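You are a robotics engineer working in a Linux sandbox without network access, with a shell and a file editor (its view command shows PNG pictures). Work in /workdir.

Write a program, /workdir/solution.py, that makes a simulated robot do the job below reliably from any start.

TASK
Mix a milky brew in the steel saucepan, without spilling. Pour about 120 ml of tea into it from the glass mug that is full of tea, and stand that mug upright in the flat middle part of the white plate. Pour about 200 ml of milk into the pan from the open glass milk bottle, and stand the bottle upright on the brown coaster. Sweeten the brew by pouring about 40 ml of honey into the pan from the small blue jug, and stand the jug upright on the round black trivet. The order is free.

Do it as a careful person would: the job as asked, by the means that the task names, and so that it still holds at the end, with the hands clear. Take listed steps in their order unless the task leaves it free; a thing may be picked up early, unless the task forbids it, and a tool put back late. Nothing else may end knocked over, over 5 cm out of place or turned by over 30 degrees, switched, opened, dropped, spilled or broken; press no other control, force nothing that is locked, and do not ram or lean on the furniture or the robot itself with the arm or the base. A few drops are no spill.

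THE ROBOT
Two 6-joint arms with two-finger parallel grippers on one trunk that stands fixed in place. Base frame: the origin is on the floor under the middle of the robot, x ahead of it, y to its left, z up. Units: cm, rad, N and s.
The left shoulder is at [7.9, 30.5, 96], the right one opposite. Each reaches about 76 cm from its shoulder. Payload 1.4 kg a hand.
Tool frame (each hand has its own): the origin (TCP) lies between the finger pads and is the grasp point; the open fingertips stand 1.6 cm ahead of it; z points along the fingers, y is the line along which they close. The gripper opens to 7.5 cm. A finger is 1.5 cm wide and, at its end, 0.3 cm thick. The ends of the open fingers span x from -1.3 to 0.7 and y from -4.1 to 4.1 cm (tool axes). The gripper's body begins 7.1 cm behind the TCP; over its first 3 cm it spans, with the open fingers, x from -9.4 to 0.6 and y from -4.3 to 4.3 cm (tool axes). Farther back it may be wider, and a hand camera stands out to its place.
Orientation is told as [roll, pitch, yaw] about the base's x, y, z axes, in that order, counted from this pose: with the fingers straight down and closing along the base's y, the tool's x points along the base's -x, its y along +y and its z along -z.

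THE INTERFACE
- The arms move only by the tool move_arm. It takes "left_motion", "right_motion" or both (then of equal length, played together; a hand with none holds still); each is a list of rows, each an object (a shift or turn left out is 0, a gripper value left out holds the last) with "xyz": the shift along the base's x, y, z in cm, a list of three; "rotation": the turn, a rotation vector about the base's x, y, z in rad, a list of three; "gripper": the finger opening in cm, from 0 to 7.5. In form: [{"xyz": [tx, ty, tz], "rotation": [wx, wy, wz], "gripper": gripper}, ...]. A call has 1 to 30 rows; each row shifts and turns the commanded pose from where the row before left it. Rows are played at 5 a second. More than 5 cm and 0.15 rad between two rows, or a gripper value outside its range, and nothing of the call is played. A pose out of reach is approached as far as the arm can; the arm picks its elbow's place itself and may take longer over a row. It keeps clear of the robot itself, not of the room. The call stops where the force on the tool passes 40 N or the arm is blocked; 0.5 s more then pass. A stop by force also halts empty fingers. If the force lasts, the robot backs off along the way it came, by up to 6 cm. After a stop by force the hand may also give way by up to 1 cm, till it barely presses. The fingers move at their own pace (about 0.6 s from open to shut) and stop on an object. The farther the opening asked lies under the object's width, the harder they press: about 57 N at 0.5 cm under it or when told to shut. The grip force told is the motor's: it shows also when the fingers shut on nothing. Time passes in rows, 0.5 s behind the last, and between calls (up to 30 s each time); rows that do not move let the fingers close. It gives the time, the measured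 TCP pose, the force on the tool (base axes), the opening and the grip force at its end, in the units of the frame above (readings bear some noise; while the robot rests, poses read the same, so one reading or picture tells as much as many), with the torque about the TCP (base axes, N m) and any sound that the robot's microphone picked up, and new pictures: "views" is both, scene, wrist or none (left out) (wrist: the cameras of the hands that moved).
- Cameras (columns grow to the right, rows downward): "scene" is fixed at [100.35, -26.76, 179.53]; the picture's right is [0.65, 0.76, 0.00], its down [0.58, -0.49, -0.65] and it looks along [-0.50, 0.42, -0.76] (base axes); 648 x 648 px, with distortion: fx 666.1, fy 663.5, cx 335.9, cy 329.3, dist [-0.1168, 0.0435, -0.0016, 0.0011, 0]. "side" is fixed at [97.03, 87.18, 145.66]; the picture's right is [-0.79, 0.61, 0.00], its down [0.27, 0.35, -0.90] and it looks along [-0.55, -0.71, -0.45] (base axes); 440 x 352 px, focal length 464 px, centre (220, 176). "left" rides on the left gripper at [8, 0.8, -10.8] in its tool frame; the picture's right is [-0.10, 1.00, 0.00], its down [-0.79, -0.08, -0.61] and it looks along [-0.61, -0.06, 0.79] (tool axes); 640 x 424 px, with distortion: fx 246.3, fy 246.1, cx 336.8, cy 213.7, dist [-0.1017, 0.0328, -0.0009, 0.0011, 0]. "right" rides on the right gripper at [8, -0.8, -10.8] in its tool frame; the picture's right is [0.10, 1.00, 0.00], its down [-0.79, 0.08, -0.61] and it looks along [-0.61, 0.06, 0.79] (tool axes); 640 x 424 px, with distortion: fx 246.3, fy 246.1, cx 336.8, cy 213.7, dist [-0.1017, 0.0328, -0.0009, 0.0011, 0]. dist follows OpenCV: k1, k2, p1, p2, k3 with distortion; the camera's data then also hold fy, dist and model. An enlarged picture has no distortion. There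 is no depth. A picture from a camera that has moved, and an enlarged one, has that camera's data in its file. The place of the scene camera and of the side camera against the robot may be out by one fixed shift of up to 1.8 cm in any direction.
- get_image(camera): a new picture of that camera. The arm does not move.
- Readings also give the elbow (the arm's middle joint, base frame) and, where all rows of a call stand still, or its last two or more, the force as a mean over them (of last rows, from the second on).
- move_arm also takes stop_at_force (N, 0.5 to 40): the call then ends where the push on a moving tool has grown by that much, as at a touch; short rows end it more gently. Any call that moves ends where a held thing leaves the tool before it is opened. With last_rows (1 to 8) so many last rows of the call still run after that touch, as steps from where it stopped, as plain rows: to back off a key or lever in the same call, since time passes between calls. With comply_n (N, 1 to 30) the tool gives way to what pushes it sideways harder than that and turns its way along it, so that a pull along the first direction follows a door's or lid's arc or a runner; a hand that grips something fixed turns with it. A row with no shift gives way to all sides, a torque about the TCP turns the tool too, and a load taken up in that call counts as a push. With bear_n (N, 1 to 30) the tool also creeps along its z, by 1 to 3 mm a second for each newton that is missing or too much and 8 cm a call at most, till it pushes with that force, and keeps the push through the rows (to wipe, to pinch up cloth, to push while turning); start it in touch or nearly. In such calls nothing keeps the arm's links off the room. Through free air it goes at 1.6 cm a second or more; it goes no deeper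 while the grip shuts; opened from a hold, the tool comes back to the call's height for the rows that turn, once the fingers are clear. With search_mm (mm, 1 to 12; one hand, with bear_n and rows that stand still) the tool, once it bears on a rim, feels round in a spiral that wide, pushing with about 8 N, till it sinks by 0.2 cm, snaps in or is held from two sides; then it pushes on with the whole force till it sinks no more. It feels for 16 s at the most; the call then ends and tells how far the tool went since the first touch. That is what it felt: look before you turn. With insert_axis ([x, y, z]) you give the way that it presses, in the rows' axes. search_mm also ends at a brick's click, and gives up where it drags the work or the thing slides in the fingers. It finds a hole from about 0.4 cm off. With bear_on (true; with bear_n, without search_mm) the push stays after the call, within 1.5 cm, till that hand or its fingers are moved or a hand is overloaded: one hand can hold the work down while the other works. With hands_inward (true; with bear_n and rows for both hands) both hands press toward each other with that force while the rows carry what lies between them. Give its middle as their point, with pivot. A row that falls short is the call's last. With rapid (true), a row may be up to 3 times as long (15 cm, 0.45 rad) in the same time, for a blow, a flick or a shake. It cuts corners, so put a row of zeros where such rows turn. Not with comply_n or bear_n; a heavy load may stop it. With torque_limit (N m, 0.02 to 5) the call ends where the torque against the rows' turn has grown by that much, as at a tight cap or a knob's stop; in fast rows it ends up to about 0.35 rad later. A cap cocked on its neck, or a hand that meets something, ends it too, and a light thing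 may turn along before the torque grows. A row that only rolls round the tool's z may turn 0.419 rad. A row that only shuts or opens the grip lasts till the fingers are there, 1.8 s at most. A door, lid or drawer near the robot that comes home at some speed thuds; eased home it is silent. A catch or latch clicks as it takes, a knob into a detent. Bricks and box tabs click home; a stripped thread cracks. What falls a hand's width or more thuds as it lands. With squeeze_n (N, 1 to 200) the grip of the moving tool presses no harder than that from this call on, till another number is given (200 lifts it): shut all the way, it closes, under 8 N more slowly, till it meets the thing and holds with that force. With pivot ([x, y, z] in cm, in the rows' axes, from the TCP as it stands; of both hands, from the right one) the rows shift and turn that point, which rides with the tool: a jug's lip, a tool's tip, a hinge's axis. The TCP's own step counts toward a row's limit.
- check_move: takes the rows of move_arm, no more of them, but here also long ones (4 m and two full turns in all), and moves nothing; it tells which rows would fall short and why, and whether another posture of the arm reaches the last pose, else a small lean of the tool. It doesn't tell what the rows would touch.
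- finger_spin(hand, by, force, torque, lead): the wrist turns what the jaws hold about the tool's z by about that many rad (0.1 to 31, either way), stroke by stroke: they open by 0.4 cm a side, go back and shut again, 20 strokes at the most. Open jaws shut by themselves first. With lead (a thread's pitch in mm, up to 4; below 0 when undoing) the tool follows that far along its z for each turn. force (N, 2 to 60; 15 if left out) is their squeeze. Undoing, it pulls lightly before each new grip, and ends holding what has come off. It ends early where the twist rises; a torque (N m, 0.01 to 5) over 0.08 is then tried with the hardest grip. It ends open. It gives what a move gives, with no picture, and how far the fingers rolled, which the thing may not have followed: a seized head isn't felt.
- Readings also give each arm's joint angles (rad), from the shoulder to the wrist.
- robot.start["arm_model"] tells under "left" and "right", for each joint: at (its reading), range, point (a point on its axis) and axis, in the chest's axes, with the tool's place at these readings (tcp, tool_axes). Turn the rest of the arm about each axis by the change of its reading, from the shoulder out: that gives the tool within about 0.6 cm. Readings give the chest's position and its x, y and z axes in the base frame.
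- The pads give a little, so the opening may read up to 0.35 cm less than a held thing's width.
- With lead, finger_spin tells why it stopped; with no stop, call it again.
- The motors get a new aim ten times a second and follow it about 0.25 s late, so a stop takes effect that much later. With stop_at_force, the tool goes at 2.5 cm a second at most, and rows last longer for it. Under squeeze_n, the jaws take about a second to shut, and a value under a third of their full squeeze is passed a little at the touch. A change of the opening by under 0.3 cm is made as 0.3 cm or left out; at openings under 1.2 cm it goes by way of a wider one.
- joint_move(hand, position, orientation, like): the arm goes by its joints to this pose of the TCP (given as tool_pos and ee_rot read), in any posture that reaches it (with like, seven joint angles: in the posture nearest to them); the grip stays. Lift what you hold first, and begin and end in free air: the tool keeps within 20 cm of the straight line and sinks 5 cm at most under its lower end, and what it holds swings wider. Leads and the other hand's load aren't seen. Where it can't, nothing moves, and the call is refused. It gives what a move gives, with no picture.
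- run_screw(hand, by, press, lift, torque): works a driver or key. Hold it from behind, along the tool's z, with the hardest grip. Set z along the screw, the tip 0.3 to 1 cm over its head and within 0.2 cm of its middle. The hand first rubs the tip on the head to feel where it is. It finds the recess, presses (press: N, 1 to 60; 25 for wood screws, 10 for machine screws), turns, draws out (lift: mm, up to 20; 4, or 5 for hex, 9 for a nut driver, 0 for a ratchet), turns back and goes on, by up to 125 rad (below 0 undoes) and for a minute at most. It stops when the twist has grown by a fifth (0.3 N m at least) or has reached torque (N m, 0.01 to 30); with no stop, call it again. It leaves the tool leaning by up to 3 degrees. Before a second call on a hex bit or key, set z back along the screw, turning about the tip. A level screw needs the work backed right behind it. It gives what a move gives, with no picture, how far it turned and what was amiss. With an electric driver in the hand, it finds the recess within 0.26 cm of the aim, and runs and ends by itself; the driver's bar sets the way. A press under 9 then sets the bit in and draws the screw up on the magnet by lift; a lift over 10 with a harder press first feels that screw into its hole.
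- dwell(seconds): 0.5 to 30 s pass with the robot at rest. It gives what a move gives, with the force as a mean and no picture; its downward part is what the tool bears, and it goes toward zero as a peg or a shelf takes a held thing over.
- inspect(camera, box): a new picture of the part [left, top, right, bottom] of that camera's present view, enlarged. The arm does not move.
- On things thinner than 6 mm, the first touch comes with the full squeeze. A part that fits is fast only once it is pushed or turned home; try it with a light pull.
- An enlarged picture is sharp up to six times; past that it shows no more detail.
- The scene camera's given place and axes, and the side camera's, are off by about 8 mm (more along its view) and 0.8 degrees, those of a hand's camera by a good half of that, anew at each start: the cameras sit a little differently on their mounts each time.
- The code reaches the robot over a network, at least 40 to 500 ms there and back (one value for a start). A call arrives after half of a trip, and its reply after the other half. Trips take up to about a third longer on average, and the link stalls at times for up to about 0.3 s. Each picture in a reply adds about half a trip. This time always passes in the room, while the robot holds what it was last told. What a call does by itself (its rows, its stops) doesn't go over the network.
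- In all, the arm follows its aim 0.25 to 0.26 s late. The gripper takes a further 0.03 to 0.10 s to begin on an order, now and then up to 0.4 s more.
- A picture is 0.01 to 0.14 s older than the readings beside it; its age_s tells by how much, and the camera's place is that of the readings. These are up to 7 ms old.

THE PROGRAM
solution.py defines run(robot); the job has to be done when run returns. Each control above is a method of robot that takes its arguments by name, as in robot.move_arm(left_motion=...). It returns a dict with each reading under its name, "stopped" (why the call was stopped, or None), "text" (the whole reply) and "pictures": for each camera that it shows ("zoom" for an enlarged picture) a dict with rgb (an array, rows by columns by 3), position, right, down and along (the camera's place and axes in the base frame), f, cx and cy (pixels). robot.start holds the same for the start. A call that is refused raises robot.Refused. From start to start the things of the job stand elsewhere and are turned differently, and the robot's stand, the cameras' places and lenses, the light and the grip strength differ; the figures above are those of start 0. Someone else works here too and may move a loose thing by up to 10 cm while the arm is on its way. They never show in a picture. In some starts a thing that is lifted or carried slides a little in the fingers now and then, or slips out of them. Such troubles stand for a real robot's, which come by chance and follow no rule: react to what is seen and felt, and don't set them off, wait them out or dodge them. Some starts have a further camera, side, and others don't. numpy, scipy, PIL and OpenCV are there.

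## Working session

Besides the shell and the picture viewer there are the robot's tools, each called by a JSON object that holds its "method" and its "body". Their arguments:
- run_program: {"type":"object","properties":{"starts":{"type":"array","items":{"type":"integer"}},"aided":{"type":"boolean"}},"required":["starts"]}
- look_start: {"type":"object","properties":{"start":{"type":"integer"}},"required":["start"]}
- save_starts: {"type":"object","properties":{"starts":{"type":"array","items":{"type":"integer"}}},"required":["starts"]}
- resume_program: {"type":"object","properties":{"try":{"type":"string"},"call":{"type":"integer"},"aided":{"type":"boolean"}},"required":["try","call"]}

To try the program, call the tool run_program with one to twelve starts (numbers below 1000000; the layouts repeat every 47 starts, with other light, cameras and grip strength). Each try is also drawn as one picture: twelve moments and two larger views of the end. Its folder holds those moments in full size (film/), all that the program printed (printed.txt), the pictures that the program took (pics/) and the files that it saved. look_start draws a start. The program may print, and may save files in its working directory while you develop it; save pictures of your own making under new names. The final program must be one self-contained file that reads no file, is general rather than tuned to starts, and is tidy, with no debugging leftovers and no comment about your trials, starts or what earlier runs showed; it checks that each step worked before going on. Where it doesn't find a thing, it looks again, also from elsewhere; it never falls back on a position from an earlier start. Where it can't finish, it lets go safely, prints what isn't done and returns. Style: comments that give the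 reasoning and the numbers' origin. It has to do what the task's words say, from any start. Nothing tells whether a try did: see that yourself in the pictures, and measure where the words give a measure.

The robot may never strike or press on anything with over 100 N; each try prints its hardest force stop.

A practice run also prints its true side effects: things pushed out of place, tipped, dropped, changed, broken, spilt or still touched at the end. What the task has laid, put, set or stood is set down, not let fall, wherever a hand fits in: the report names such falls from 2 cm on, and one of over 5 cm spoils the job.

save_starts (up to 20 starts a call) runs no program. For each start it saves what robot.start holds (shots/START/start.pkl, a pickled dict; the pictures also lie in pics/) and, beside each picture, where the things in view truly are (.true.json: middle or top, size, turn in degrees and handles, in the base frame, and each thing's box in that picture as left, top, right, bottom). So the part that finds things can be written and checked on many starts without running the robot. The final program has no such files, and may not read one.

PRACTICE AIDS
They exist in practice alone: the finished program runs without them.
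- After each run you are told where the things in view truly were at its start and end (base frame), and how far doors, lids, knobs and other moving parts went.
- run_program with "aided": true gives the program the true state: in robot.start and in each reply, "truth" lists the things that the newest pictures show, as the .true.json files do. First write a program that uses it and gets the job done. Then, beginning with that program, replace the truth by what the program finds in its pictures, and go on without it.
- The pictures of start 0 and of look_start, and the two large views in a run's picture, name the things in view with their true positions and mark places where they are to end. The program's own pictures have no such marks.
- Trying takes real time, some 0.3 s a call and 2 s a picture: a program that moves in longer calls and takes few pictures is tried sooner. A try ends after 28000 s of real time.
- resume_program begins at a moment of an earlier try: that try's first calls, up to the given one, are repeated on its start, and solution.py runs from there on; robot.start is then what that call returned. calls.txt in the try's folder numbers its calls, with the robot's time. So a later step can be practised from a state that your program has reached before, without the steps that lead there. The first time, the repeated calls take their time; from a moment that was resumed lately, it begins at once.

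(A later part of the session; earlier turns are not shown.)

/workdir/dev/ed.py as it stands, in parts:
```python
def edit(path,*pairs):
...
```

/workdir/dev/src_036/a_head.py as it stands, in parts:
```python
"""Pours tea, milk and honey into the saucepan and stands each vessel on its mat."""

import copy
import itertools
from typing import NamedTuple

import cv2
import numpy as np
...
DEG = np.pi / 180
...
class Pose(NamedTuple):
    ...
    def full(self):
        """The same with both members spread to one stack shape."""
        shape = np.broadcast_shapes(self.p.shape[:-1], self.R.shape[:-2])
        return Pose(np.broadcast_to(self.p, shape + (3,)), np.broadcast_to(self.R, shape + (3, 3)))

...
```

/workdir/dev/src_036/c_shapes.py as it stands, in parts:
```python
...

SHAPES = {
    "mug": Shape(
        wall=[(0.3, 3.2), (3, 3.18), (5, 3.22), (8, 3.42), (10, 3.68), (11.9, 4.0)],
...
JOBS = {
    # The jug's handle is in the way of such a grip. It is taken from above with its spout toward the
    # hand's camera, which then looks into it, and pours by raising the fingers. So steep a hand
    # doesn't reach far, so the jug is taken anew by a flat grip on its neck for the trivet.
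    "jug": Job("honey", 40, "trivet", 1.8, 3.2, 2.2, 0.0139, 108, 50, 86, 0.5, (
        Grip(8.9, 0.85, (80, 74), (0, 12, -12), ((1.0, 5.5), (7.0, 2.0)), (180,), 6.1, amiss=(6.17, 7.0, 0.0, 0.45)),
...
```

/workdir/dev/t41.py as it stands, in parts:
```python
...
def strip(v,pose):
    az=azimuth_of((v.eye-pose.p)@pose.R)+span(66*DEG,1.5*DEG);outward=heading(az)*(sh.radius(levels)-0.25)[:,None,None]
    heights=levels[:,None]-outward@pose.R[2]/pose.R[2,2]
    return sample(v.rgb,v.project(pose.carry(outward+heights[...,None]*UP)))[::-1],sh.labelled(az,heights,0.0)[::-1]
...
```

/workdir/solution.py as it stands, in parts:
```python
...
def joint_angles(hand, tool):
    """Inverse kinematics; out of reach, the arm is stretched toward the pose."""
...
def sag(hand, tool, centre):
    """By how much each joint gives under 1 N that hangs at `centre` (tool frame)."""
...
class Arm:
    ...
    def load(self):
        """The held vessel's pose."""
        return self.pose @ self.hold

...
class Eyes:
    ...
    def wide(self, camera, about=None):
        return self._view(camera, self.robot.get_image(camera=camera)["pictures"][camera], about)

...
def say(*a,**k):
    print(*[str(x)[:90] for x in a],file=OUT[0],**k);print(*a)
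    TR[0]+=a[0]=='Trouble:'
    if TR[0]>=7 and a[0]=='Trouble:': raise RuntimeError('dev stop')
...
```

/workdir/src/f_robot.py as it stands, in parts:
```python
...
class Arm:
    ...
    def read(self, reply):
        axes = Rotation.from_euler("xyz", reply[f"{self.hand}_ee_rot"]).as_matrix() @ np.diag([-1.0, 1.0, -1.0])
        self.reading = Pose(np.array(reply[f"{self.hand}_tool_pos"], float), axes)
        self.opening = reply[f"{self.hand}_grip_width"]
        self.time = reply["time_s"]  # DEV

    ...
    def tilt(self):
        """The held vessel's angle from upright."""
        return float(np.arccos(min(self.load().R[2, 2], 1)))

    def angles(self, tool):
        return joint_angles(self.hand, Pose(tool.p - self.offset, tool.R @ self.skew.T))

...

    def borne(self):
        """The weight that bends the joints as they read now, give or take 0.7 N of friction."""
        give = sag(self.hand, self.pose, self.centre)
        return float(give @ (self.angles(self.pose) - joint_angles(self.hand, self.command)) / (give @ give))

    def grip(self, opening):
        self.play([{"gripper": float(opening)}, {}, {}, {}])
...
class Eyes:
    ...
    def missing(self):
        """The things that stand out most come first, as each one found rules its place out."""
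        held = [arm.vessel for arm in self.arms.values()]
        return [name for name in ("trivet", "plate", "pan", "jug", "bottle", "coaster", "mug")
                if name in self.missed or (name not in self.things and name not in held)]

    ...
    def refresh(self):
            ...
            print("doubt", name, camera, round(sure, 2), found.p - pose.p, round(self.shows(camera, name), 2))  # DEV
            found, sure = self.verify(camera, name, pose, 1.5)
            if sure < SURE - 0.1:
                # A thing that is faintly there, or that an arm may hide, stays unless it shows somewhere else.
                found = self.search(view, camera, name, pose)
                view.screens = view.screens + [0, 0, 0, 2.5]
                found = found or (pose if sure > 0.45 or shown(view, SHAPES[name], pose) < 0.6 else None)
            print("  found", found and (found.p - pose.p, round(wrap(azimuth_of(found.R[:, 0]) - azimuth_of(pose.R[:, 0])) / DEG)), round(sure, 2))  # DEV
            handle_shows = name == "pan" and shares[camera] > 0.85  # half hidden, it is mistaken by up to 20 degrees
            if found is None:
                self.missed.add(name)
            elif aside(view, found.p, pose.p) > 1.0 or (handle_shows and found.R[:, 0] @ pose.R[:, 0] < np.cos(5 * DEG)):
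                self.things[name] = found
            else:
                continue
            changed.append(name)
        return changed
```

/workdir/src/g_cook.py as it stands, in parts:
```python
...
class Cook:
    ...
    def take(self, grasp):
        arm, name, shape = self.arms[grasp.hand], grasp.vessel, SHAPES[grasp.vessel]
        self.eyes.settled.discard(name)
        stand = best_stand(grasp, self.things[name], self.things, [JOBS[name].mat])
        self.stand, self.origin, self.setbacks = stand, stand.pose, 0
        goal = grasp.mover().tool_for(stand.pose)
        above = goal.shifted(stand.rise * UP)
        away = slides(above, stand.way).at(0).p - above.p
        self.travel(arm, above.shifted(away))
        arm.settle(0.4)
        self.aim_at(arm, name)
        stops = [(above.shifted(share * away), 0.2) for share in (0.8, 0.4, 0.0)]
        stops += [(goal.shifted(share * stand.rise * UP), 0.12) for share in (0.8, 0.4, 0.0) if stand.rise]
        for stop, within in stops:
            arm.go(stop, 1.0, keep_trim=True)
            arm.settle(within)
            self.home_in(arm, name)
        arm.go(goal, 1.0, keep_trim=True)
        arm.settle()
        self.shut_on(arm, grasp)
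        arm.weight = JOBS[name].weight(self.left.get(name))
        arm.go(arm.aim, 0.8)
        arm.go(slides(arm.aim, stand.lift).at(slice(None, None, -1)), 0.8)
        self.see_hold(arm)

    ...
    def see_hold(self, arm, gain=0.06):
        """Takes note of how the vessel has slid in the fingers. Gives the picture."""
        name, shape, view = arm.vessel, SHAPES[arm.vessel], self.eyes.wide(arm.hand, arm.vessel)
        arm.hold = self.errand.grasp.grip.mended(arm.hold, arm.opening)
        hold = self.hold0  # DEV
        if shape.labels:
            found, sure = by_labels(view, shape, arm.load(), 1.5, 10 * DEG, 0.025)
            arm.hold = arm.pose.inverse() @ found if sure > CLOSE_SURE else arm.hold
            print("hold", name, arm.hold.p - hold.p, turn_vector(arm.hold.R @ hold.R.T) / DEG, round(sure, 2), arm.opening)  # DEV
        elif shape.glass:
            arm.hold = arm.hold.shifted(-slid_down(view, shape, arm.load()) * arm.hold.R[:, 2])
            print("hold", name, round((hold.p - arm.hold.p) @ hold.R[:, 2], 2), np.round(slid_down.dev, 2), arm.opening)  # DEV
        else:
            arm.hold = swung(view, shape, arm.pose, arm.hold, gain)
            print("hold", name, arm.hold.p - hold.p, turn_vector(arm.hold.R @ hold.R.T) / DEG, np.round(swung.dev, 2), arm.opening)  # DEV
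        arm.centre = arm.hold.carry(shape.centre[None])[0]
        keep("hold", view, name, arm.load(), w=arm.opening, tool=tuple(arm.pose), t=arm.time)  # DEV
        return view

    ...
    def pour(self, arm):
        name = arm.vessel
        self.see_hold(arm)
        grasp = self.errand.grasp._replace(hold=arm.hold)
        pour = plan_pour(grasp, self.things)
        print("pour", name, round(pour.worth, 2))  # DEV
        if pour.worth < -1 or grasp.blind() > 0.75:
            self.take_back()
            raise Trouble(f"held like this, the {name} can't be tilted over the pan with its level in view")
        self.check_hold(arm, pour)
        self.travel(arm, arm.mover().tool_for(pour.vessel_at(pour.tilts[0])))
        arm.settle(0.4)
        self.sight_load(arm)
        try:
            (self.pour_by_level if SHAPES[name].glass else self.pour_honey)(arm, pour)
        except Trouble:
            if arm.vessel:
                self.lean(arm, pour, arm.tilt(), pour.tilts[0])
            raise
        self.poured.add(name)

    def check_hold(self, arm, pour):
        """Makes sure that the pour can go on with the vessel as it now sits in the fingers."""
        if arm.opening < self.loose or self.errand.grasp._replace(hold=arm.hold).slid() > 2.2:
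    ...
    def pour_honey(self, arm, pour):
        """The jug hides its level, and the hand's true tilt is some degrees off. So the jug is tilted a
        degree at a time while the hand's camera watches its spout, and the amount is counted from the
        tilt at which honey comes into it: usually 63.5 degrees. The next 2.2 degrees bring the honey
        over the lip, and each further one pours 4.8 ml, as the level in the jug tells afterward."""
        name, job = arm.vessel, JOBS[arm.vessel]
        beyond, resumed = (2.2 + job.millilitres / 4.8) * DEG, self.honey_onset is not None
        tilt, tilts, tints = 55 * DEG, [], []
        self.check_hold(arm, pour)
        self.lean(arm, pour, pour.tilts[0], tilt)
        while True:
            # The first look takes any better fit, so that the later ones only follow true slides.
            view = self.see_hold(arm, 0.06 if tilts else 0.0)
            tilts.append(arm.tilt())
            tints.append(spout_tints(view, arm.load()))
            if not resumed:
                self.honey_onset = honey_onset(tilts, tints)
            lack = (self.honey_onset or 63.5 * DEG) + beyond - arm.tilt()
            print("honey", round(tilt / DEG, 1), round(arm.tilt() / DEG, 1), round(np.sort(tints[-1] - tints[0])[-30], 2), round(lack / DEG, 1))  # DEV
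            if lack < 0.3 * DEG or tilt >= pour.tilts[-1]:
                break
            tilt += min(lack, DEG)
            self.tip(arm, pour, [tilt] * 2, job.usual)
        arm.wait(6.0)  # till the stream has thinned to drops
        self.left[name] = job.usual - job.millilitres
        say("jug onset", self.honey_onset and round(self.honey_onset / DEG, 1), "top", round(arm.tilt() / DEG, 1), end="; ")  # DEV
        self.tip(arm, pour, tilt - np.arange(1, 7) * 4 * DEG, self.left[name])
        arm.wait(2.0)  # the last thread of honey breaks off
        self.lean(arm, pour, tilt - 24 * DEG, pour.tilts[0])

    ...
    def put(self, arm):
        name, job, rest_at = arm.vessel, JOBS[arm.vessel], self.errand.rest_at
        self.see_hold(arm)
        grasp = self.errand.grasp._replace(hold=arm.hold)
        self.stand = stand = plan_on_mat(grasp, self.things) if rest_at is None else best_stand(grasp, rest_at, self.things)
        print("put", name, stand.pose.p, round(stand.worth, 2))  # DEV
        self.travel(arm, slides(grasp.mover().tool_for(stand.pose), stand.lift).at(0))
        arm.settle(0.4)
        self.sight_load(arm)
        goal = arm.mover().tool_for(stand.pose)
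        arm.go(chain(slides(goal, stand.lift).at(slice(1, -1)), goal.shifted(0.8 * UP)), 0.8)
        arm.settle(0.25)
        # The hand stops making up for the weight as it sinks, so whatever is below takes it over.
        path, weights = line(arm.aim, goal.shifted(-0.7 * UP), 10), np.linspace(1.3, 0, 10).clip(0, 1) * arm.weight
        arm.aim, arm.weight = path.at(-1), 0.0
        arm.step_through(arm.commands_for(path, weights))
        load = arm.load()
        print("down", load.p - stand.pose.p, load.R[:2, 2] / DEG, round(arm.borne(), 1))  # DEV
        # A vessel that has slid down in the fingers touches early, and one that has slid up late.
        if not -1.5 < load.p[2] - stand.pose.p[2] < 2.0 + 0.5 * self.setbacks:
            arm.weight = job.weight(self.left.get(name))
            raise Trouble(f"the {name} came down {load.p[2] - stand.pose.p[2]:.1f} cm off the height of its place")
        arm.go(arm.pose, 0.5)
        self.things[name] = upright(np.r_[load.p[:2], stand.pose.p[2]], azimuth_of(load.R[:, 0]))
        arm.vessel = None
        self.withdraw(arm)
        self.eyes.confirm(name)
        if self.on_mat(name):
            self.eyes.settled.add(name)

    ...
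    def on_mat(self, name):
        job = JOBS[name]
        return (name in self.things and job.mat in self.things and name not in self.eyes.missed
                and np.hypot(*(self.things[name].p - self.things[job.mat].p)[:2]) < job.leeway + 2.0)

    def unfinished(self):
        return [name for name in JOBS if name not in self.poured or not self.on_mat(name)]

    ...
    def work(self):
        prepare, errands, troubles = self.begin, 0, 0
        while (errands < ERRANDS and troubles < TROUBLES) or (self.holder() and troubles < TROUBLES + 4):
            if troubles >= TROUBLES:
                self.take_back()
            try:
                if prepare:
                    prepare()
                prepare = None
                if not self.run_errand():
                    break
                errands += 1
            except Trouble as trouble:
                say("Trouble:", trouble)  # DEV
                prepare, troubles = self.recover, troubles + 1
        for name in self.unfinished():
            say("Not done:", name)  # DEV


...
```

```bash
cd /workdir/src; cat d_vision.py; sed -n 1,62p d_x.py
```

```text
# ---------------------------------------------------------------- pictures

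class View:
    """A picture with its camera. `mend` corrects the camera's given pose."""

    def __init__(self, picture, mend=None):
        axes = np.array([picture["right"], picture["down"], picture["along"]], float).T
        self.camera = Pose(np.array(picture["position"], float), axes)
        if mend is not None:
            self.camera = mend @ self.camera
        self.eye = self.camera.p
        self.rgb = picture["rgb"]
        self.focal = np.array([picture["f"], picture.get("fy", picture["f"])])
        self.centre = np.array([picture["cx"], picture["cy"]]) - 0.5
        self.dist = picture.get("dist")
        self.size = np.array(self.rgb.shape[1::-1])
        self.screens = np.zeros((0, 4))  # balls (x, y, z, radius) that may hide things
        self.white = np.zeros(3)         # the tone that colours are counted from
        self._tones, self._edges = {}, {}

    def box_round(self, points):
        """The box, of the picture's own proportions and inside it, that holds the points."""
        pixels = self.project(points)
        low, high = np.maximum(pixels.min(0), 0), np.minimum(pixels.max(0), self.size)
        half = self.size * np.clip(((high - low) / self.size).max(), 1 / 6, 1) / 2  # sharp up to six times
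        middle = np.clip((low + high) / 2, half, self.size - half)
        return [int(v) for v in np.r_[middle - half, middle + half]]

    def project(self, points):
        d = (points - self.eye) @ self.camera.R
        xy = d[..., :2] / np.maximum(d[..., 2:], 1e-3)
        if self.dist is not None:
            k1, k2, p1, p2 = self.dist[:4]
            x, y = xy[..., 0], xy[..., 1]
            r2 = np.minimum(x * x + y * y, 4)
            gain = 1 + k1 * r2 + k2 * r2 * r2
            xy = np.stack([x * gain + 2 * p1 * x * y + p2 * (r2 + 2 * x * x),
                           y * gain + p1 * (r2 + 2 * y * y) + 2 * p2 * x * y], -1)
        return xy * self.focal + self.centre

    def rays(self, pixels):
        """The directions in which those pixels (n, 2) look."""
        xy = (pixels - self.centre) / self.focal
        if self.dist is not None:
            xy = cv2.undistortPoints(xy[:, None], np.eye(3), np.array(self.dist, float))[:, 0]
        return unit(np.c_[xy, np.ones(len(xy))]) @ self.camera.R.T

    def scale(self, point):
        """Pixels to the cm at that point."""
        return self.focal[0] / max((point - self.eye) @ self.camera.R[:, 2], 1)

    def frames(self, pixels):
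        return ((pixels > 2) & (pixels < self.size - 3)).all(-1)

    def sees(self, points):
        return self.frames(self.project(points)) & (sight_gap(self.eye, points, self.screens) > 0)

    def tone(self, blur):
        """The smoothed picture in log units, where shade and colour cast are mere offsets."""
        blur = round(blur * 4) / 4
        if blur not in self._tones:
            self._tones[blur] = cv2.GaussianBlur(np.log(self.rgb.astype(np.float32) + 15), (0, 0), blur)
        return self._tones[blur]

    def colour(self, points, blur=1.0):
        """Brightness, redness (against blue) and greenness at the points, counted from `white`."""
        tone = sample(self.tone(blur), self.project(points)) - self.white
        return tone @ np.array([[1 / 3, 1, -0.5], [1 / 3, 0, 1], [1 / 3, -1, -0.5]])

    def edges(self, blur):
        """Per pixel (cos, sin) of twice the edge normal's angle, times the edge's distinctness.
        Summed along an outline, edges that follow it add up and clutter cancels."""
        blur = round(blur * 2) / 2
        if blur not in self._edges:
            fine = max(0.75, blur / 2)
            gy, gx = (fine * slope for slope in np.gradient(self.tone(fine), axis=(0, 1)))
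            xx, yy, xy = (gx * gx).sum(-1), (gy * gy).sum(-1), (gx * gy).sum(-1)
            field = np.dstack([xx - yy, 2 * xy]) / (xx + yy + FAINT ** 2)[..., None]
            self._edges[blur] = cv2.GaussianBlur(field, (0, 0), max(0.5, 0.7 * blur))
        return self._edges[blur]

    def normals(self, points, tangents):
        """The pixels of an outline, and its normals there."""
        pixels = self.project(points)
        along = unit(self.project(points + 0.02 * tangents) - pixels)
        return pixels, along[..., ::-1] * [1, -1]

    def edge_profile(self, pixels, normals, offsets, blur):
        """How distinct (0 to 1) an edge is at each offset along each normal."""
        step = offsets[1] - offsets[0]
        across = np.r_[offsets[0] - step, offsets, offsets[-1] + step][:, None] * normals[:, None, None]
        along = np.array([-2, 0, 2])[:, None, None] * blur * (normals[:, ::-1] * [-1, 1])[:, None, None]
        grid = pixels[:, None, None] + along + across
        tone = sample(self.tone(blur), grid).mean(1)
        slope = np.linalg.norm(tone[:, 2:] - tone[:, :-2], axis=-1) / (2 * step) * blur
        return slope ** 2 / (slope ** 2 + FAINT ** 2) * self.frames(grid[:, 1, 1:-1])


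FAINT = 0.045  # slope of the tone (per blur width) that counts as half an edge; grain stays below it


def sample(image, pixels):
    flat = pixels.reshape(-1, 2).astype(np.float32)
    padded = np.resize(flat, (len(flat) // 1024 + 1, 1024, 2))
    values = cv2.remap(image, padded, None, cv2.INTER_LINEAR, borderMode=cv2.BORDER_REPLICATE)
    return values.reshape(-1, image.shape[2])[:len(flat)].reshape(pixels.shape[:-1] + image.shape[2:])


def sight_gap(eye, points, balls):
    """By how much the lines of sight to the points miss the balls (..., n, 4)."""
    rays, to_balls = points - eye, balls[..., :3] - eye
    length = np.linalg.norm(rays, axis=-1, keepdims=True)
    along = (rays / length) @ np.swapaxes(to_balls, -1, -2)
    nearest = np.clip(along, 0, length)
    miss = np.sqrt(np.maximum((to_balls ** 2).sum(-1)[..., None, :] - 2 * along * nearest + nearest ** 2, 0))
    return (miss - balls[..., None, :, 3]).min(-1, initial=99.0)


def seen_outline(view, shape, pose, **parts):
    """The shape's outline as the view would show it, in the base frame."""
    points, tangents = shape.outline((view.eye - pose.p) @ pose.R, **parts)
    return pose.carry(points), tangents @ pose.R.T


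def match(view, points, tangents, shifts, slack):
    """How well the outline follows edges at each shift, allowing it to be `slack` cm off."""
    _, normals = view.normals(points, tangents)
    double = np.c_[normals[:, 0] ** 2 - normals[:, 1] ** 2, 2 * normals[:, 0] * normals[:, 1]]
    pixels = view.project(points + shifts[:, None])
    field = sample(view.edges(np.clip(slack * view.scale(points.mean(0)), 1, 10)), pixels)
    return ((field * double).sum(-1) * view.frames(pixels)).mean(-1)


def fit(view, shape, pose, spread, reach):
    """Draws the shape's outline onto the picture's edges, from at most `reach` cm off.
    `spread` is how far the pose may be wrong (three shifts, three turns).
    Gives the pose and the share of its visible outline that lies on edges."""
    middle = np.array([0, 0, shape.height / 2])
    stiffness, moved = 1 / (np.array(spread, float) + 1e-5) ** 2, np.zeros(6)
    scale = view.scale(pose.carry(middle)[0])
    for width in np.geomspace(reach * scale / 2, min(reach * scale / 2, max(0.05 * scale, 1.25)), 7):
        points, tangents = seen_outline(view, shape, pose)
        seen = view.sees(points)
        if seen.sum() < max(10, 0.2 * len(seen)):
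            return pose, 0.0
        points, centre = points[seen], pose.carry(middle)[0]
        pixels, normals = view.normals(points, tangents[seen])
        slopes = np.stack([((view.project(points + 0.01 * e) - pixels) * normals).sum(1) / 0.01 for e in np.eye(3)], -1)
        slopes = np.hstack([slopes, np.cross(points - centre, slopes)])
        blur = float(np.clip(width / 3, 0.75, 3))
        offsets = np.arange(-3 * width, 3 * width + 1e-6, max(0.6 * blur, width / 8))
        profile, step = view.edge_profile(pixels, normals, offsets, blur), np.zeros(6)
        # Each point is drawn to the mean of the edges near it, the harder the more distinct they are.
        for narrowing in np.linspace(1, 0.58, 8):
            window = np.exp(-0.5 * ((offsets - (slopes @ step)[:, None]) / (width * narrowing)) ** 2)
            mass = (profile * window).sum(1)
            aims = (profile * window) @ offsets / (mass + 1e-9)
            weights = mass / (mass + 0.15 * window.sum(1) + 1e-9) / (2 * width ** 2)
            step = np.linalg.solve(slopes.T @ (weights[:, None] * slopes) + np.diag(stiffness),
                                   slopes.T @ (weights * aims) - stiffness * moved)
        moved += step
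        R = turn(step[3:]) @ pose.R
        pose = Pose(centre + step[:3] - R @ middle, R)
    return pose, float(np.mean([np.interp(at, offsets, row) for at, row in zip(slopes @ step, profile)]))


def peaks(shifts, scores, count, apart):
    """Indices of the best scores, no two of them closer than `apart`."""
    scores, found = scores.copy(), []
    while len(found) < count and np.isfinite(scores.max()):
        found.append(scores.argmax())
        scores[np.linalg.norm(shifts - shifts[found[-1]], axis=1) < apart] = -np.inf
    return found


def likeness(view, shape, points):
    """How well (0 to 1) the colour at each point suits the shape."""
    usual, spread = shape.colour
    off = (((view.colour(points, 1.5) - usual) / spread) ** 2).sum(-1)
    return view.frames(view.project(points)) / (1 + (off / 4) ** 2)


def on_edges(view, shape, pose, details=True):
    """How well (up to 1) the outline lies on edges; 0 if too little of it shows."""
    points, tangents = seen_outline(view, shape, pose, details=details)
    seen = view.sees(points)
    return float(match(view, points[seen], tangents[seen], np.zeros((1, 3)), 0.06)[0]) if seen.mean() > 0.25 else 0.0


def label_contrast(view, shape, pose, shifts, inset):
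    """At each shift, how well (up to 1) the labels' borders are blue inside and not blue outside."""
    inner, outer = pose.carry(shape.label_borders(inset))
    seen = view.sees(inner) & (((outer - pose.p) * [1, 1, 0] * unit(view.eye - outer)).sum(1) > 0.25 * shape.width)
    redder = view.colour(outer[seen] + shifts[:, None], 0.75) - view.colour(inner[seen] + shifts[:, None], 0.75)
    return np.tanh(redder[..., 1] / 0.3).sum(1) / (seen.sum() + 2)


def judge(view, shape, pose):
    """How sure it is that the thing is there: outline (up to 1) and colour (up to 0.4).
    The bottle's glass is faint and its milk may be gone, so its labels count instead."""
    patch = pose.carry(shape.patch)
    plain = view.sees(patch)
    colour = likeness(view, shape, patch[plain]).mean() if plain.any() else 0.5
    if shape.labels:
        contrast = label_contrast(view, shape, pose, np.zeros((1, 3)), max(0.12, 1.2 / view.scale(pose.p)))[0]
        colour = 0.25 + 0.5 * colour + 1.5 * contrast
    return on_edges(view, shape, pose, not shape.glass) + 0.4 * colour


def shown(view, shape, pose):
    """The share of the thing's outline that nothing hides."""
    return view.sees(seen_outline(view, shape, pose)[0]).mean()


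def label_scores(view, shape, pose, turns):
    """How well the blue of the labels is where it should be with the bottle turned by each of `turns`.
    The front label has blue in every column; the back one is white with a blue border."""
    angles = np.arange(0, 2 * np.pi, 2 * DEG)
    points = pose.carry(heading(angles) * shape.width + np.linspace(2.6, 5.4, 8)[:, None, None] * UP)
    seen = view.sees(points) & ((heading(angles) @ pose.R.T * unit(view.eye - points)).sum(-1) > 0.25)
    blue = np.clip((-0.55 - np.sort(view.colour(points)[..., 1], axis=0)[1]) / 0.15, -1, 1) * seen.mean(0)
    expected = np.interp(np.abs(wrap(angles - turns[:, None])) / DEG, [72, 78, 114, 120, 122, 128], [1, -1, -1, 1, 1, -1])
    return expected @ blue / 75


def turn_scores(view, shape, pose, turns):
    """How well the handle lies on edges with the thing turned by each of `turns` about its axis."""
    if shape.labels:
        return label_scores(view, shape, pose, turns)
    scores = np.zeros(len(turns))
    core = np.array([(0, 0, z, shape.radius(z)) for z in np.arange(2, shape.height - 1)])
    for i, angle in enumerate(turns):
        turned = pose @ upright(np.zeros(3), angle)
        points, tangents = seen_outline(view, shape, turned, body=False)
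        seen = view.sees(points)
        if shape.glass:  # before the glass itself, its streaks would pass for a handle
            seen &= sight_gap(view.eye, view.eye + 2 * (points - view.eye), placed(core, pose)) > 0.1
        if seen.any():
            scores[i] = match(view, points[seen], tangents[seen], np.zeros((1, 3)), 0.15)[0] * seen.sum() / 40
        if not shape.glass:
            scores[i] += 0.4 * likeness(view, shape, turned.carry(np.insert(shape.handle[5:15], 1, 0, axis=1))).mean()
    return scores


def all_round(shape):
    """Turns about the axis that move the thing's outermost point by 0.3 cm each."""
    return np.arange(0, 2 * np.pi, 0.3 / np.hypot(*shape.balls[:, :2].T).max())


def faced(view, shape, pose):
    """The pose turned about its axis so that its details are where the picture has them."""
    if shape.flat:
        return pose
    turns = all_round(shape)
    return pose @ upright(np.zeros(3), turns[turn_scores(view, shape, pose, turns).argmax()])


def candidates(view, shape, tiles, shifts, slack, count, others=None):
    """The likeliest poses of the thing, best first. Each of the poses `tiles` is tried at all
    `shifts`, which must be small enough to leave the outline much the same.
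    Places that one of the things `others` takes up are left out."""
    places, scores, axes = [], [], []
    for tile in tiles:
        patch = tile.carry(shape.patch)
        # Some of the patch may be hidden, so its better half counts.
        colours = np.sort(likeness(view, shape, patch + shifts[:, None]))[:, len(patch) // 2:].mean(-1)
        likely = colours >= 0.4 * colours.max() + 1e-3
        for name, pose in (others or {}).items():
            likely &= np.linalg.norm((tile.p + shifts - pose.p)[:, :2], axis=1) > SHAPES[name].width + shape.width - 3
        if likely.any():
            points, tangents = seen_outline(view, shape, tile, details=False)
            seen = view.sees(points) | (len(tiles) > 1)
            if seen.any():
                scores.append(match(view, points[seen], tangents[seen], shifts[likely], slack) + 0.3 * colours[likely])
                places.append(tile.p + shifts[likely])
                axes += [tile.R] * likely.sum()
    if not places:
        return []
    places, scores = np.vstack(places), np.concatenate(scores)
    return [Pose(places[i], axes[i]) for i in peaks(places, scores, count, 4 * slack)]


def locate(view, shape, guess, across, tilt, turned=False):
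    """Finds the thing near a guess that is up to `across` cm and about `tilt` rad off, and may be
    `turned` any way about its axis. Gives its pose and judge's verdict."""
    sight = middle_of(shape, guess) - view.eye
    distance, along = np.linalg.norm(sight), unit(sight)
    side = unit(np.cross(along, view.camera.R[:, 1]))
    step = max(0.15, across / 10)
    shifts = grid(span(across, step), span(across, step), span(min(across, 0.1 * distance), 0.05 * distance))
    shifts = shifts @ np.array([side, np.cross(along, side), along])
    best = guess, 0.0
    for pose in candidates(view, shape, [guess], shifts, 0.8 * step, 3):
        pose = faced(view, shape, pose) if turned else pose
        pose, _ = fit(view, shape, pose, [min(across, 1.0)] * 3 + [tilt, tilt, 0.15], 0.15 + 1.2 * step + 3 * tilt)
        best = max(best, (pose, judge(view, shape, pose)), key=lambda pair: pair[1])
    return best


def follow(view, shape, guess, shifts, spread, details=True):
    """Finds the thing at one of small `shifts` from where it was; the least shift wins a tie."""
    points, tangents = seen_outline(view, shape, guess, details=details)
    seen = view.sees(points)
    if not seen.any():
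        return guess, 0.0
    scores = match(view, points[seen], tangents[seen], shifts, 0.08) - 0.04 * np.linalg.norm(shifts, axis=1)
    pose, _ = fit(view, shape, guess.shifted(shifts[scores.argmax()]), spread, 0.2 + 4 * max(spread[3:5]))
    return pose, judge(view, shape, pose)


def by_labels(view, shape, guess, reach, turns, tilt):
    """Finds the bottle up to `reach` cm, `turns` rad about its axis and about `tilt` rad from a guess.
    Its glass is faint, so the borders of its labels count most: blue inside, and not blue outside."""
    pose = guess
    for step in np.geomspace(reach / 7, 0.05, 2 + (reach > 1)):
        along = unit(pose.p + 4.5 * pose.R[:, 2] - view.eye)  # to the labels' middle
        side = unit(np.cross(along, pose.R[:, 2]))
        shifts = grid(span(reach, step), span(reach, step), span(1.5 * reach, 3 * step)) @ np.array([side, np.cross(side, along), along])
        tried = []
        for angle in span(turns, 1.3 * step / shape.width):
            turned = pose @ upright(np.zeros(3), angle)
            points, tangents = seen_outline(view, shape, turned, details=False)
            plain = view.sees(points) & (np.arange(len(points)) % 2 == 0)
            if plain.any():
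                scores = label_contrast(view, shape, turned, shifts, 0.7 * step + 0.04) - 0.02 * np.linalg.norm(shifts, axis=1)
                scores += 0.7 * match(view, points[plain], tangents[plain], shifts, 0.8 * step)
                tried.append((scores.max(), turned.shifted(shifts[scores.argmax()])))
        if not tried:
            return guess, 0.0
        sure, pose = max(tried, key=lambda pair: pair[0])
        pose, _ = fit(view, shape, pose, [0.3] * 3 + [tilt, tilt, 0.05], 0.25 + step)
        reach, turns = 1.5 * step, 2 * step / shape.width
    return pose, sure - 0.2  # so that it compares with judge's verdict


def pinpoint(view, shape, guess, across, tilt, turned=False):
    """As locate, but the bottle is also sought by its labels: its outline alone may slip along its axis."""
    pose, sure = locate(view, shape, guess, across, tilt, turned)
    if not shape.labels:
        return pose, sure
    poses = [pose] + [by_labels(view, shape, start, reach, 10 * DEG, tilt)[0] for start, reach in [(pose, 0.8), (guess, across)]]
    return max(((pose, judge(view, shape, pose)) for pose in poses), key=lambda pair: pair[1])


def plumb(view):
    """The turn that sets the camera level, or None if the picture doesn't tell that to 0.7 degrees.
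    Most straight edges of a kitchen run along the base's axes."""
    grey = np.clip(70 * (view.tone(0.75).mean(-1) - 2.7), 0, 255).astype(np.uint8)
    found = cv2.createLineSegmentDetector(cv2.LSD_REFINE_NONE, 1.0, 0.6, 1.0).detect(grey)[0]
    if found is None:
        return None
    starts, ends = found.reshape(-1, 2, 2).swapaxes(0, 1)
    a, b, length = view.rays(starts), view.rays(ends), np.linalg.norm(ends - starts, axis=1)
    good = (length > 12) & (sight_gap(view.eye, view.eye + 30 * unit(a + b), view.screens) > 0.3)
    normals, middles, length = unit(np.cross(a, b))[good], unit(a + b)[good], length[good]
    errors = grid(span(8, 0.35), span(8, 0.35), span(2.5, 0.5)) * DEG
    axes = turn(errors)
    askew = ((normals @ axes) ** 2 / np.maximum(1 - (middles @ axes) ** 2, 0.05)).min(-1)
    # An edge's ends are good to a quarter pixel, and 25 pixels of edge count as one observation.
    evidence = np.exp(-0.5 * askew / ((0.3 * DEG) ** 2 + (0.25 / length) ** 2)) @ np.minimum(length, 80) / 25
    evidence -= 0.5 * ((errors / DEG / [3.5, 3.5, 1]) ** 2).sum(1)
    weights = np.exp(evidence - evidence.max())
    mean = np.average(errors, 0, weights) * [1, 1, 0]
    return turn(-mean) if np.average(((errors - mean)[:, :2] ** 2).sum(1), 0, weights) < (0.7 * DEG) ** 2 else None


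def middle_of(shape, pose):
    return pose.p + pose.R[..., 2] * shape.height / 2


def at_height(view, point, height):
    """The point slid along the line of sight to that height: a picture tells distance poorly."""
    return view.eye + (point - view.eye) * (height - view.eye[2]) / (point[2] - view.eye[2])


def aside(view, point, other):
    """How far apart two points are across the line of sight."""
    return np.linalg.norm(np.cross(point - other, unit(other - view.eye)))


def stood(view, shape, pose, height):
    """The seen pose made upright and brought to the height that the thing stands at."""
    middle = at_height(view, middle_of(shape, pose), height + shape.height / 2)
    return upright(np.r_[middle[:2], height], azimuth_of(pose.R[:, 0]))


def resect(view, seen, things):
    """Where a hand's camera truly is among the things, from the directions in which it saw them.
    Gives the turn that mends its axes, and the shift from its given place to that among the things."""
    bearings = unit(np.array([middle_of(SHAPES[name], pose) - view.eye for name, pose in seen.items()]))
    places = np.array([middle_of(SHAPES[name], things[name]) - view.eye for name in seen])

    def misfit(x):  # in units of what each may be off: bearings 0.4 deg, the hand 4 deg, the map 3 cm, height 0.5 cm
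        off = (bearings @ turn(x[:3]).T - unit(places - x[3:])) / 0.007
        return np.r_[off.ravel(), x[:3] / 0.07, x[3:] / [3.0, 3.0, 0.5]]

    x = least_squares(misfit, np.zeros(6), loss="cauchy", f_scale=1.5, x_scale=[0.02] * 3 + [1] * 3).x
    return turn(x[:3]), x[3:]


def worktop_tone(view):
    """The median tone of the worktop, which is mostly bare."""
    points = grid(np.arange(42, 80, 2.0), np.arange(-40, 50, 2.0), [COUNTER])
    return np.median(sample(view.tone(1), view.project(points[view.sees(points)])), 0)


class Fingers:
    """The outline of the open fingers as their hand's camera sees it (tool frame)."""
    height = 0.0
    LOWER_EDGE = spline([(0.7, 3.98, 1.22), (0.7, 4.19, -0.08), (0.7, 4.55, -1.78), (0.7, 5.31, -3.58), (0.7, 6.0, -5.28)], 22)
    UPPER_EDGE = spline([(-0.68, 3.75, 1.22), (-1.83, 3.75, -0.08), (-2.79, 3.75, -1.38), (-3.57, 3.75, -2.58)], 14)

    def outline(self, eye):
        edges = [edge * [1, side, 1] for edge in (self.LOWER_EDGE, self.UPPER_EDGE) for side in (-1, 1)]
        return np.vstack(edges), unit(np.vstack([np.gradient(edge, axis=0) for edge in edges]))


def mount_error(view, tool):
    """The correction (tool frame) that makes the hand's camera see the fingers where they are."""
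    shifts = grid(*[span(1.5, 0.1)] * 3)
    scores = match(view, *seen_outline(view, Fingers(), tool), shifts, 0.08) - 0.02 * (shifts ** 2).sum(1)
    seen, _ = fit(view, Fingers(), tool.shifted(shifts[scores.argmax()]), [0.4] * 3 + [0.005] * 3, 0.15)
    return seen.inverse() @ tool




# ---------------------------------------------------------------- gauging

def slid_down(view, shape, pose):
    """How far below `pose` the held mug has slid. Clear glass takes on whatever is behind it,
    so only the edges of its thick foot count, and no slide is likeliest."""
    points, tangents = shape.outline((view.eye - pose.p) @ pose.R)
    foot = (points[:, 2] < 1.4) & (np.abs(tangents[:, 2]) < 0.5)
    if not foot.any():
        return 0.0
    drops = np.arange(-0.9, 5.0, 0.03)  # then it would hang by its rim
    scores = match(view, pose.carry(points[foot]), tangents[foot] @ pose.R.T, -drops[:, None] * pose.R[:, 2], 0.05)
    best = (scores - np.interp(np.abs(drops), [0, 0.3, 2], [0, 0.09, 0.14])).argmax()
    slid_down.dev = scores[best], np.where(np.abs(drops - drops[best]) > 0.25, scores, -1).max()  # DEV
    return float(drops[best]) if scores[best] > 0.15 else 0.0


def swung(view, shape, tool, hold, gain):
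    """The hold of the jug, which may have slid, and swung about the line between the pads.
    It changes only if the outline then fits well, and better by `gain`."""
    shifts, tried = grid(span(0.8, 0.1), [0], span(0.8, 0.1)) @ tool.R.T, []
    for angle in span(24 * DEG, 2 * DEG):
        guess = tool @ Pose(np.zeros(3), turn([0, 1, 0], angle)) @ hold
        points, tangents = seen_outline(view, shape, guess)
        seen = view.sees(points)
        if seen.any():
            scores = match(view, points[seen], tangents[seen], shifts, 0.08) - 0.04 * np.linalg.norm(shifts, axis=1)
            tried.append((scores.max() - 0.1 * abs(angle) - min(0.7 * abs(angle), 0.05), guess.shifted(shifts[scores.argmax()])))
    if not tried:
        return hold
    found, _ = fit(view, shape, max(tried, key=lambda pair: pair[0])[1], [0.2] * 3 + [0.02, 0.02, 0.04], 0.3)
    now, before = on_edges(view, shape, found), on_edges(view, shape, tool @ hold)
    swung.dev = now, before  # DEV
    return tool.inverse() @ found if now > max(before + gain, 0.5) else hold


def tea_tint(view, pose):
    """How dark and brown the mug's lower half is: over 0.6 with tea in it, and under 0.45 without."""
    patch = pose.carry(SHAPES["mug"].patch)
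    plain = view.sees(patch)
    return np.percentile(view.colour(patch[plain]) @ [-1, 3, -3], 70) if plain.any() else 0.0


def spout_tints(view, pose):
    """How much yellower than its dark inside the jug's spout is, every 0.05 cm over the mouth."""
    mouth = grid(np.arange(-4.4, -1.2, 0.05), span(1.1, 0.05), [SHAPES["jug"].height - 0.1])
    tints = view.colour(pose.carry(mouth), 0.75) @ [0, 0.5, 1]
    return tints - np.median(tints[mouth[:, 0] > -2])


def honey_onset(tilts, tints):
    """The tilt at which honey came into the spout, or None if it hasn't yet. The first picture tells
    the glaze's own highlights. Honey that flows adds 0.7 to 1.1 to the tint, by the light and the
    camera, and its yellowest 0.075 square cm pass 60 % of that within half a degree of one level."""
    yellows = np.sort(np.array(tints) - tints[0])[:, -30]
    enough = 0.6 * max(yellows.max(), 0.7)
    first = (yellows > enough).argmax()
    return np.interp(enough, yellows[first - 1:first + 1], tilts[first - 1:first + 1]) if first else None


def liquid_volume(view, shape, pose, expected, doubt):
```

```bash
cd /workdir/dev; PYTHONPATH=. python3 - <<'EOF'
from ed import edit
edit('a_head.py',
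('''"""Pours tea, milk and honey into the saucepan and stands each vessel on its mat."""''',
'''"""Pours tea, milk and honey into the saucepan and stands each vessel on its mat.

The things are found by fitting their shapes to the pictures. For each vessel a grasp, a pour and a
way to its mat are planned on a model of the arm, and the hand's camera guides the fingers to it.
Tea and milk are measured by their level in the glass, and honey by the jug's tilt.
Lengths are in cm, and poses in the base frame unless said otherwise.
"""'''))
edit('c_shapes.py',
('''SHAPES = {
''','''# Sizes and colours as they measure in the cameras' pictures; the cavities lie a wall's thickness inside.
SHAPES = {
'''))
edit('f_robot.py',
('''    def borne(self):
        """The weight that bends the joints as they read now, give or take 0.7 N of friction."""
        give = sag(self.hand, self.pose, self.centre)
        return float(give @ (self.angles(self.pose) - joint_angles(self.hand, self.command)) / (give @ give))

''',''),
('''  # half hidden, it is mistaken by up to 20 degrees''','''  # half hidden, other edges pass for it'''))
edit('g_cook.py',
(''', round(arm.borne(), 1))  # DEV''',''')  # DEV'''),
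('''        self.poured.add(name)
''','''        self.poured.add(name)
        job = JOBS[name]
        print(f"Poured about {self.full.get(name, job.usual) - self.left[name]:.0f} ml of {job.liquid}, of {job.millilitres} asked.")
'''),
('''        over the lip, and each further one pours 4.8 ml, as the level in the jug tells afterward."""''',
'''        over the lip, and each further one lowers the level in the jug by what is 4.8 ml."""'''),
('''        self.left[name] = job.usual - job.millilitres
''','''        self.left[name] = job.usual - np.clip(job.millilitres - 4.8 * lack / DEG, 0, job.usual)
        if self.honey_onset is None:
            print("No honey showed in the jug's spout, so its amount goes by the usual fill.")
'''),
('''                say("Trouble:", trouble)  # DEV
''','''                print(f"Trouble: {trouble}.")
                say("Trouble:", trouble)  # DEV
'''),
('''        for name in self.unfinished():
            say("Not done:", name)  # DEV
''','''        self.report()

    def report(self):
        for name in self.eyes.missing():
            print(f"Not found: the {name}.")
        for name, job in JOBS.items():
            if name not in self.poured:
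                print(f"Not done: pouring {job.millilitres} ml of {job.liquid} from the {name}.")
            if not self.on_mat(name):
                print(f"Not done: standing the {name} on the {job.mat}.")
'''))
EOF
cat > final.py <<'EOF'
import glob,re
parts=[]
for f in sorted(glob.glob('/workdir/src/[a-g]_*.py')):
    lines=[l for l in open(f).read().split('\n') if not l.rstrip().endswith('# DEV')]
    parts.append('\n'.join(lines).strip('\n'))
text='\n\n\n'.join(parts)+'\n'
text=re.sub(r'\n{4,}','\n\n\n',text)
open('/workdir/solution.py','w').write(text)
EOF
python3 final.py; cd ..; python3 -m pyflakes solution.py 2>&1 | head; grep -nE "DEV|\.dev\b|say\(|keep\(|hold0|\.time\b|last_groups|open\(|print\(" solution.py; wc -l solution.py; awk 'length>135' solution.py | wc -l
python3 - <<'EOF'
import ast,re,builtins,symtable
src=open('/workdir/solution.py').read(); t=ast.parse(src)
# names defined but never used, and globals used but never defined
defs=[n.name for n in ast.walk(t) if isinstance(n,(ast.FunctionDef,ast.ClassDef))]+[x.id for n in t.body if isinstance(n,ast.Assign) for x in ast.walk(n.targets[0]) if isinstance(x,ast.Name)]
print('unused',[d for d in defs if len(re.findall(r'\b'+d+r'\b',src))<2])
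st=symtable.symtable(src,'s','exec'); top={s.get_name() for s in st.get_symbols() if s.is_assigned() or s.is_imported() or s.is_namespace()}
def walk(s):
    for y in s.get_symbols():
        if y.is_global() and y.is_referenced() and y.get_name() not in top and not hasattr(builtins,y.get_name()): print('undefined',s.get_name(),y.get_name())
        if s.get_type()=='function' and y.is_local() and y.is_assigned() and not y.is_referenced() and y.get_name()!='_' and not any(y.get_name() in [z.get_name() for z in c.get_symbols()] for c in s.get_children()): print('unused local',s.get_name(),y.get_name())
    for c in s.get_children(): walk(c)
walk(st)
attrs=set(re.findall(r'self\.(\w+)',src)); print('attrs once',[a for a in attrs if len(re.findall(r'\.'+a+r'\b',src))<2 and a not in defs])
for m in ('copy','itertools','cumulative_trapezoid','PchipInterpolator','distance_transform_edt','least_squares','Slerp'): print(m,len(re.findall(r'\b'+m+r'\b',src)),end=' ')
EOF
```

```text
python3.13: No module named pyflakes
1963:        print(f"Poured about {self.full.get(name, job.usual) - self.left[name]:.0f} ml of {job.liquid}, of {job.millilitres} asked.")
2051:            print("No honey showed in the jug's spout, so its amount goes by the usual fill.")
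2199:                print(f"Trouble: {trouble}.")
2205:            print(f"Not found: the {name}.")
2208:                print(f"Not done: pouring {job.millilitres} ml of {job.liquid} from the {name}.")
2210:                print(f"Not done: standing the {name} on the {job.mat}.")
2214 solution.py
5
unused ['__matmul__']
unused local posture elbow
unused local hand_balls z
unused local hand_balls x
unused local outline half
unused local candidates axes
unused local rate_stands rest
unused local rate_stands above
unused local plan_errand mat
unused local missing held
unused local take shape
unused local see_hold name
attrs once ['places', 'LOWER_EDGE', 'density', 'toward', 'empty', 'tells', 'UPPER_EDGE', 'regrasps']
copy 4 itertools 8 cumulative_trapezoid 2 PchipInterpolator 2 distance_transform_edt 4 least_squares 2 Slerp 2 
```

```bash
cd /workdir/dev; PYTHONPATH=. python3 - <<'EOF'
from ed import edit
edit('g_cook.py',
('''        arm, name, shape = self.arms[grasp.hand], grasp.vessel, SHAPES[grasp.vessel]
        self.eyes.settled''','''        arm, name = self.arms[grasp.hand], grasp.vessel
        self.eyes.settled'''),
('''        name, shape, view = arm.vessel, SHAPES[arm.vessel], self.eyes.wide(arm.hand, arm.vessel)
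''','''        shape, view = SHAPES[arm.vessel], self.eyes.wide(arm.hand, arm.vessel)
        name = arm.vessel  # DEV
'''))
EOF
python3 final.py; cd ..; awk 'length>130 {print FILENAME":"NR": "length}' solution.py; sed -n '/def take(/,/def shut_on/p;/def see_hold/,/def sight_load/p;/def pour_by_level/,/putting down/p;/def run_errand/,$p' solution.py
python3 - <<'EOF'
import pickle,types,numpy as np,sys
sys.path.insert(0,'/workdir'); import solution as S
r=types.SimpleNamespace(start=pickle.load(open('/workdir/shots/0/start.pkl','rb')))
C=S.Cook(r); C.report(); print(C.sought.issuperset(C.eyes.missing()))
EOF
rm -rf __pycache__
```

```text
solution.py:394: 138
solution.py:846: 137
solution.py:1151: 140
solution.py:1218: 145
solution.py:1963: 133
solution.py:2018: 136
    def take(self, grasp):
        arm, name = self.arms[grasp.hand], grasp.vessel
        self.eyes.settled.discard(name)
        stand = best_stand(grasp, self.things[name], self.things, [JOBS[name].mat])
        self.stand, self.origin, self.setbacks = stand, stand.pose, 0
        goal = grasp.mover().tool_for(stand.pose)
        above = goal.shifted(stand.rise * UP)
        away = slides(above, stand.way).at(0).p - above.p
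        self.travel(arm, above.shifted(away))
        arm.settle(0.4)
        self.aim_at(arm, name)
        stops = [(above.shifted(share * away), 0.2) for share in (0.8, 0.4, 0.0)]
        stops += [(goal.shifted(share * stand.rise * UP), 0.12) for share in (0.8, 0.4, 0.0) if stand.rise]
        for stop, within in stops:
            arm.go(stop, 1.0, keep_trim=True)
            arm.settle(within)
            self.home_in(arm, name)
        arm.go(goal, 1.0, keep_trim=True)
        arm.settle()
        self.shut_on(arm, grasp)
        arm.weight = JOBS[name].weight(self.left.get(name))
        arm.go(arm.aim, 0.8)
        arm.go(slides(arm.aim, stand.lift).at(slice(None, None, -1)), 0.8)
        self.see_hold(arm)

    def shut_on(self, arm, grasp):
    def see_hold(self, arm, gain=0.06):
        """Takes note of how the vessel has slid in the fingers. Gives the picture."""
        shape, view = SHAPES[arm.vessel], self.eyes.wide(arm.hand, arm.vessel)
        arm.hold = self.errand.grasp.grip.mended(arm.hold, arm.opening)
        if shape.labels:
            found, sure = by_labels(view, shape, arm.load(), 1.5, 10 * DEG, 0.025)
            arm.hold = arm.pose.inverse() @ found if sure > CLOSE_SURE else arm.hold
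        elif shape.glass:
            arm.hold = arm.hold.shifted(-slid_down(view, shape, arm.load()) * arm.hold.R[:, 2])
        else:
            arm.hold = swung(view, shape, arm.pose, arm.hold, gain)
        arm.centre = arm.hold.carry(shape.centre[None])[0]
        return view

    def sight_load(self, arm):
    def pour_by_level(self, arm, pour):
        """Pours in portions. The vessel's shape tells the tilt that leaves a given amount in it, but
        the hand's true tilt is some degrees off, and a degree is 7 ml of tea or 16 ml of milk. So while
        much is lacking only 60 % of it is poured, and the level after that tells how far off the tilt is."""
        name, shape, job = arm.vessel, SHAPES[arm.vessel], JOBS[arm.vessel]
        tilts = np.arange(110, 30, -0.5) * DEG
        stays = shape.retained(tilts)
        ready, rate, usual = {"mug": (42, 1.5, 2.5), "bottle": (70, 0.8, 4.0)}[name] * np.array(DEG)
        held, bias = self.left.get(name, job.usual), usual
        self.left[name] = self.gauge(arm, held, 0.25 * job.millilitres if name in self.full else 0.05 * job.usual) or held
        goal = self.full.setdefault(name, self.left[name]) - job.millilitres
        for _ in range(5):
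            held = self.left[name]
            if held - goal < 0.08 * job.millilitres:
                break
            expected = held - 0.6 * (held - goal) if held - goal > 0.55 * job.millilitres else goal
            top = np.interp(expected, stays, tilts) + bias
            self.check_hold(arm, pour)
            self.lean(arm, pour, pour.tilts[0], ready)
            self.left[name] = expected
            # A brisk tilt makes a stream that leaves the lip instead of running down the wall.
            self.tip(arm, pour, np.r_[np.linspace(ready, top - 10 * rate, 4)[1:], top - rate * np.arange(10)[::-1], top, top], expected)
            self.tip(arm, pour, top - np.array([4, 11, 18, 25, 30, 33]) * DEG, expected)
            self.lean(arm, pour, top - 33 * DEG, pour.tilts[0])
            self.left[name] = self.gauge(arm, expected, 0.25 * job.millilitres) or expected
            arm.weight = job.weight(self.left[name])
            bias = top - np.interp(self.left[name], stays, tilts) + 2 * DEG * (held - self.left[name] < 5)
            bias = np.clip(bias, usual - 6 * DEG, usual + 6 * DEG)  # the hand is no farther off than that

    def pour_honey(self, arm, pour):
        """The jug hides its level, and the hand's true tilt is some degrees off. So the jug is tilted a
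        degree at a time while the hand's camera watches its spout, and the amount is counted from the
        tilt at which honey comes into it: usually 63.5 degrees. The next 2.2 degrees bring the honey
        over the lip, and each further one lowers the level in the jug by what is 4.8 ml."""
        name, job = arm.vessel, JOBS[arm.vessel]
        beyond, resumed = (2.2 + job.millilitres / 4.8) * DEG, self.honey_onset is not None
        tilt, tilts, tints = 55 * DEG, [], []
        self.check_hold(arm, pour)
        self.lean(arm, pour, pour.tilts[0], tilt)
        while True:
            # The first look takes any better fit, so that the later ones only follow true slides.
            view = self.see_hold(arm, 0.06 if tilts else 0.0)
            tilts.append(arm.tilt())
            tints.append(spout_tints(view, arm.load()))
            if not resumed:
                self.honey_onset = honey_onset(tilts, tints)
            lack = (self.honey_onset or 63.5 * DEG) + beyond - arm.tilt()
            if lack < 0.3 * DEG or tilt >= pour.tilts[-1]:
                break
            tilt += min(lack, DEG)
            self.tip(arm, pour, [tilt] * 2, job.usual)
        arm.wait(6.0)  # till the stream has thinned to drops
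        self.left[name] = job.usual - np.clip(job.millilitres - 4.8 * lack / DEG, 0, job.usual)
        if self.honey_onset is None:
            print("No honey showed in the jug's spout, so its amount goes by the usual fill.")
        self.tip(arm, pour, tilt - np.arange(1, 7) * 4 * DEG, self.left[name])
        arm.wait(2.0)  # the last thread of honey breaks off
        self.lean(arm, pour, tilt - 24 * DEG, pour.tilts[0])

    # ------------------------------------------------------------ putting down
    def run_errand(self):
        """Carries on with the vessel in hand, or takes the next. Tells whether there was one."""
        arm = self.holder()
        if arm is None:
            self.eyes.refresh()
            # What was sought in vain is looked for again when all else is done.
            self.errand = self.choose() if self.sought.issuperset(self.eyes.missing()) else None
            if self.errand is None and self.eyes.missing():
                self.survey()
                self.errand = self.choose()
            if self.errand is None:
                return False
            arm = self.arms[self.errand.grasp.hand]
            self.take(self.errand.grasp)
        if self.errand.pours and arm.vessel not in self.poured:
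            self.pour(arm)
        self.put(arm)
        return True

    def begin(self):
        for arm in self.arms.values():
            self.fold(arm)
        self.survey()

    def work(self):
        prepare, errands, troubles = self.begin, 0, 0
        while (errands < ERRANDS and troubles < TROUBLES) or (self.holder() and troubles < TROUBLES + 4):
            if troubles >= TROUBLES:
                self.take_back()
            try:
                if prepare:
                    prepare()
                prepare = None
                if not self.run_errand():
                    break
                errands += 1
            except Trouble as trouble:
                print(f"Trouble: {trouble}.")
                prepare, troubles = self.recover, troubles + 1
        self.report()

    def report(self):
        for name in self.eyes.missing():
            print(f"Not found: the {name}.")
        for name, job in JOBS.items():
            if name not in self.poured:
                print(f"Not done: pouring {job.millilitres} ml of {job.liquid} from the {name}.")
            if not self.on_mat(name):
                print(f"Not done: standing the {name} on the {job.mat}.")


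def run(robot):
    Cook(robot).work()
Not found: the trivet.
Not found: the plate.
Not found: the pan.
Not found: the jug.
Not found: the bottle.
Not found: the coaster.
Not found: the mug.
Not done: pouring 40 ml of honey from the jug.
Not done: standing the jug on the trivet.
Not done: pouring 120 ml of tea from the mug.
Not done: standing the mug on the plate.
Not done: pouring 200 ml of milk from the bottle.
Not done: standing the bottle on the coaster.
False
```

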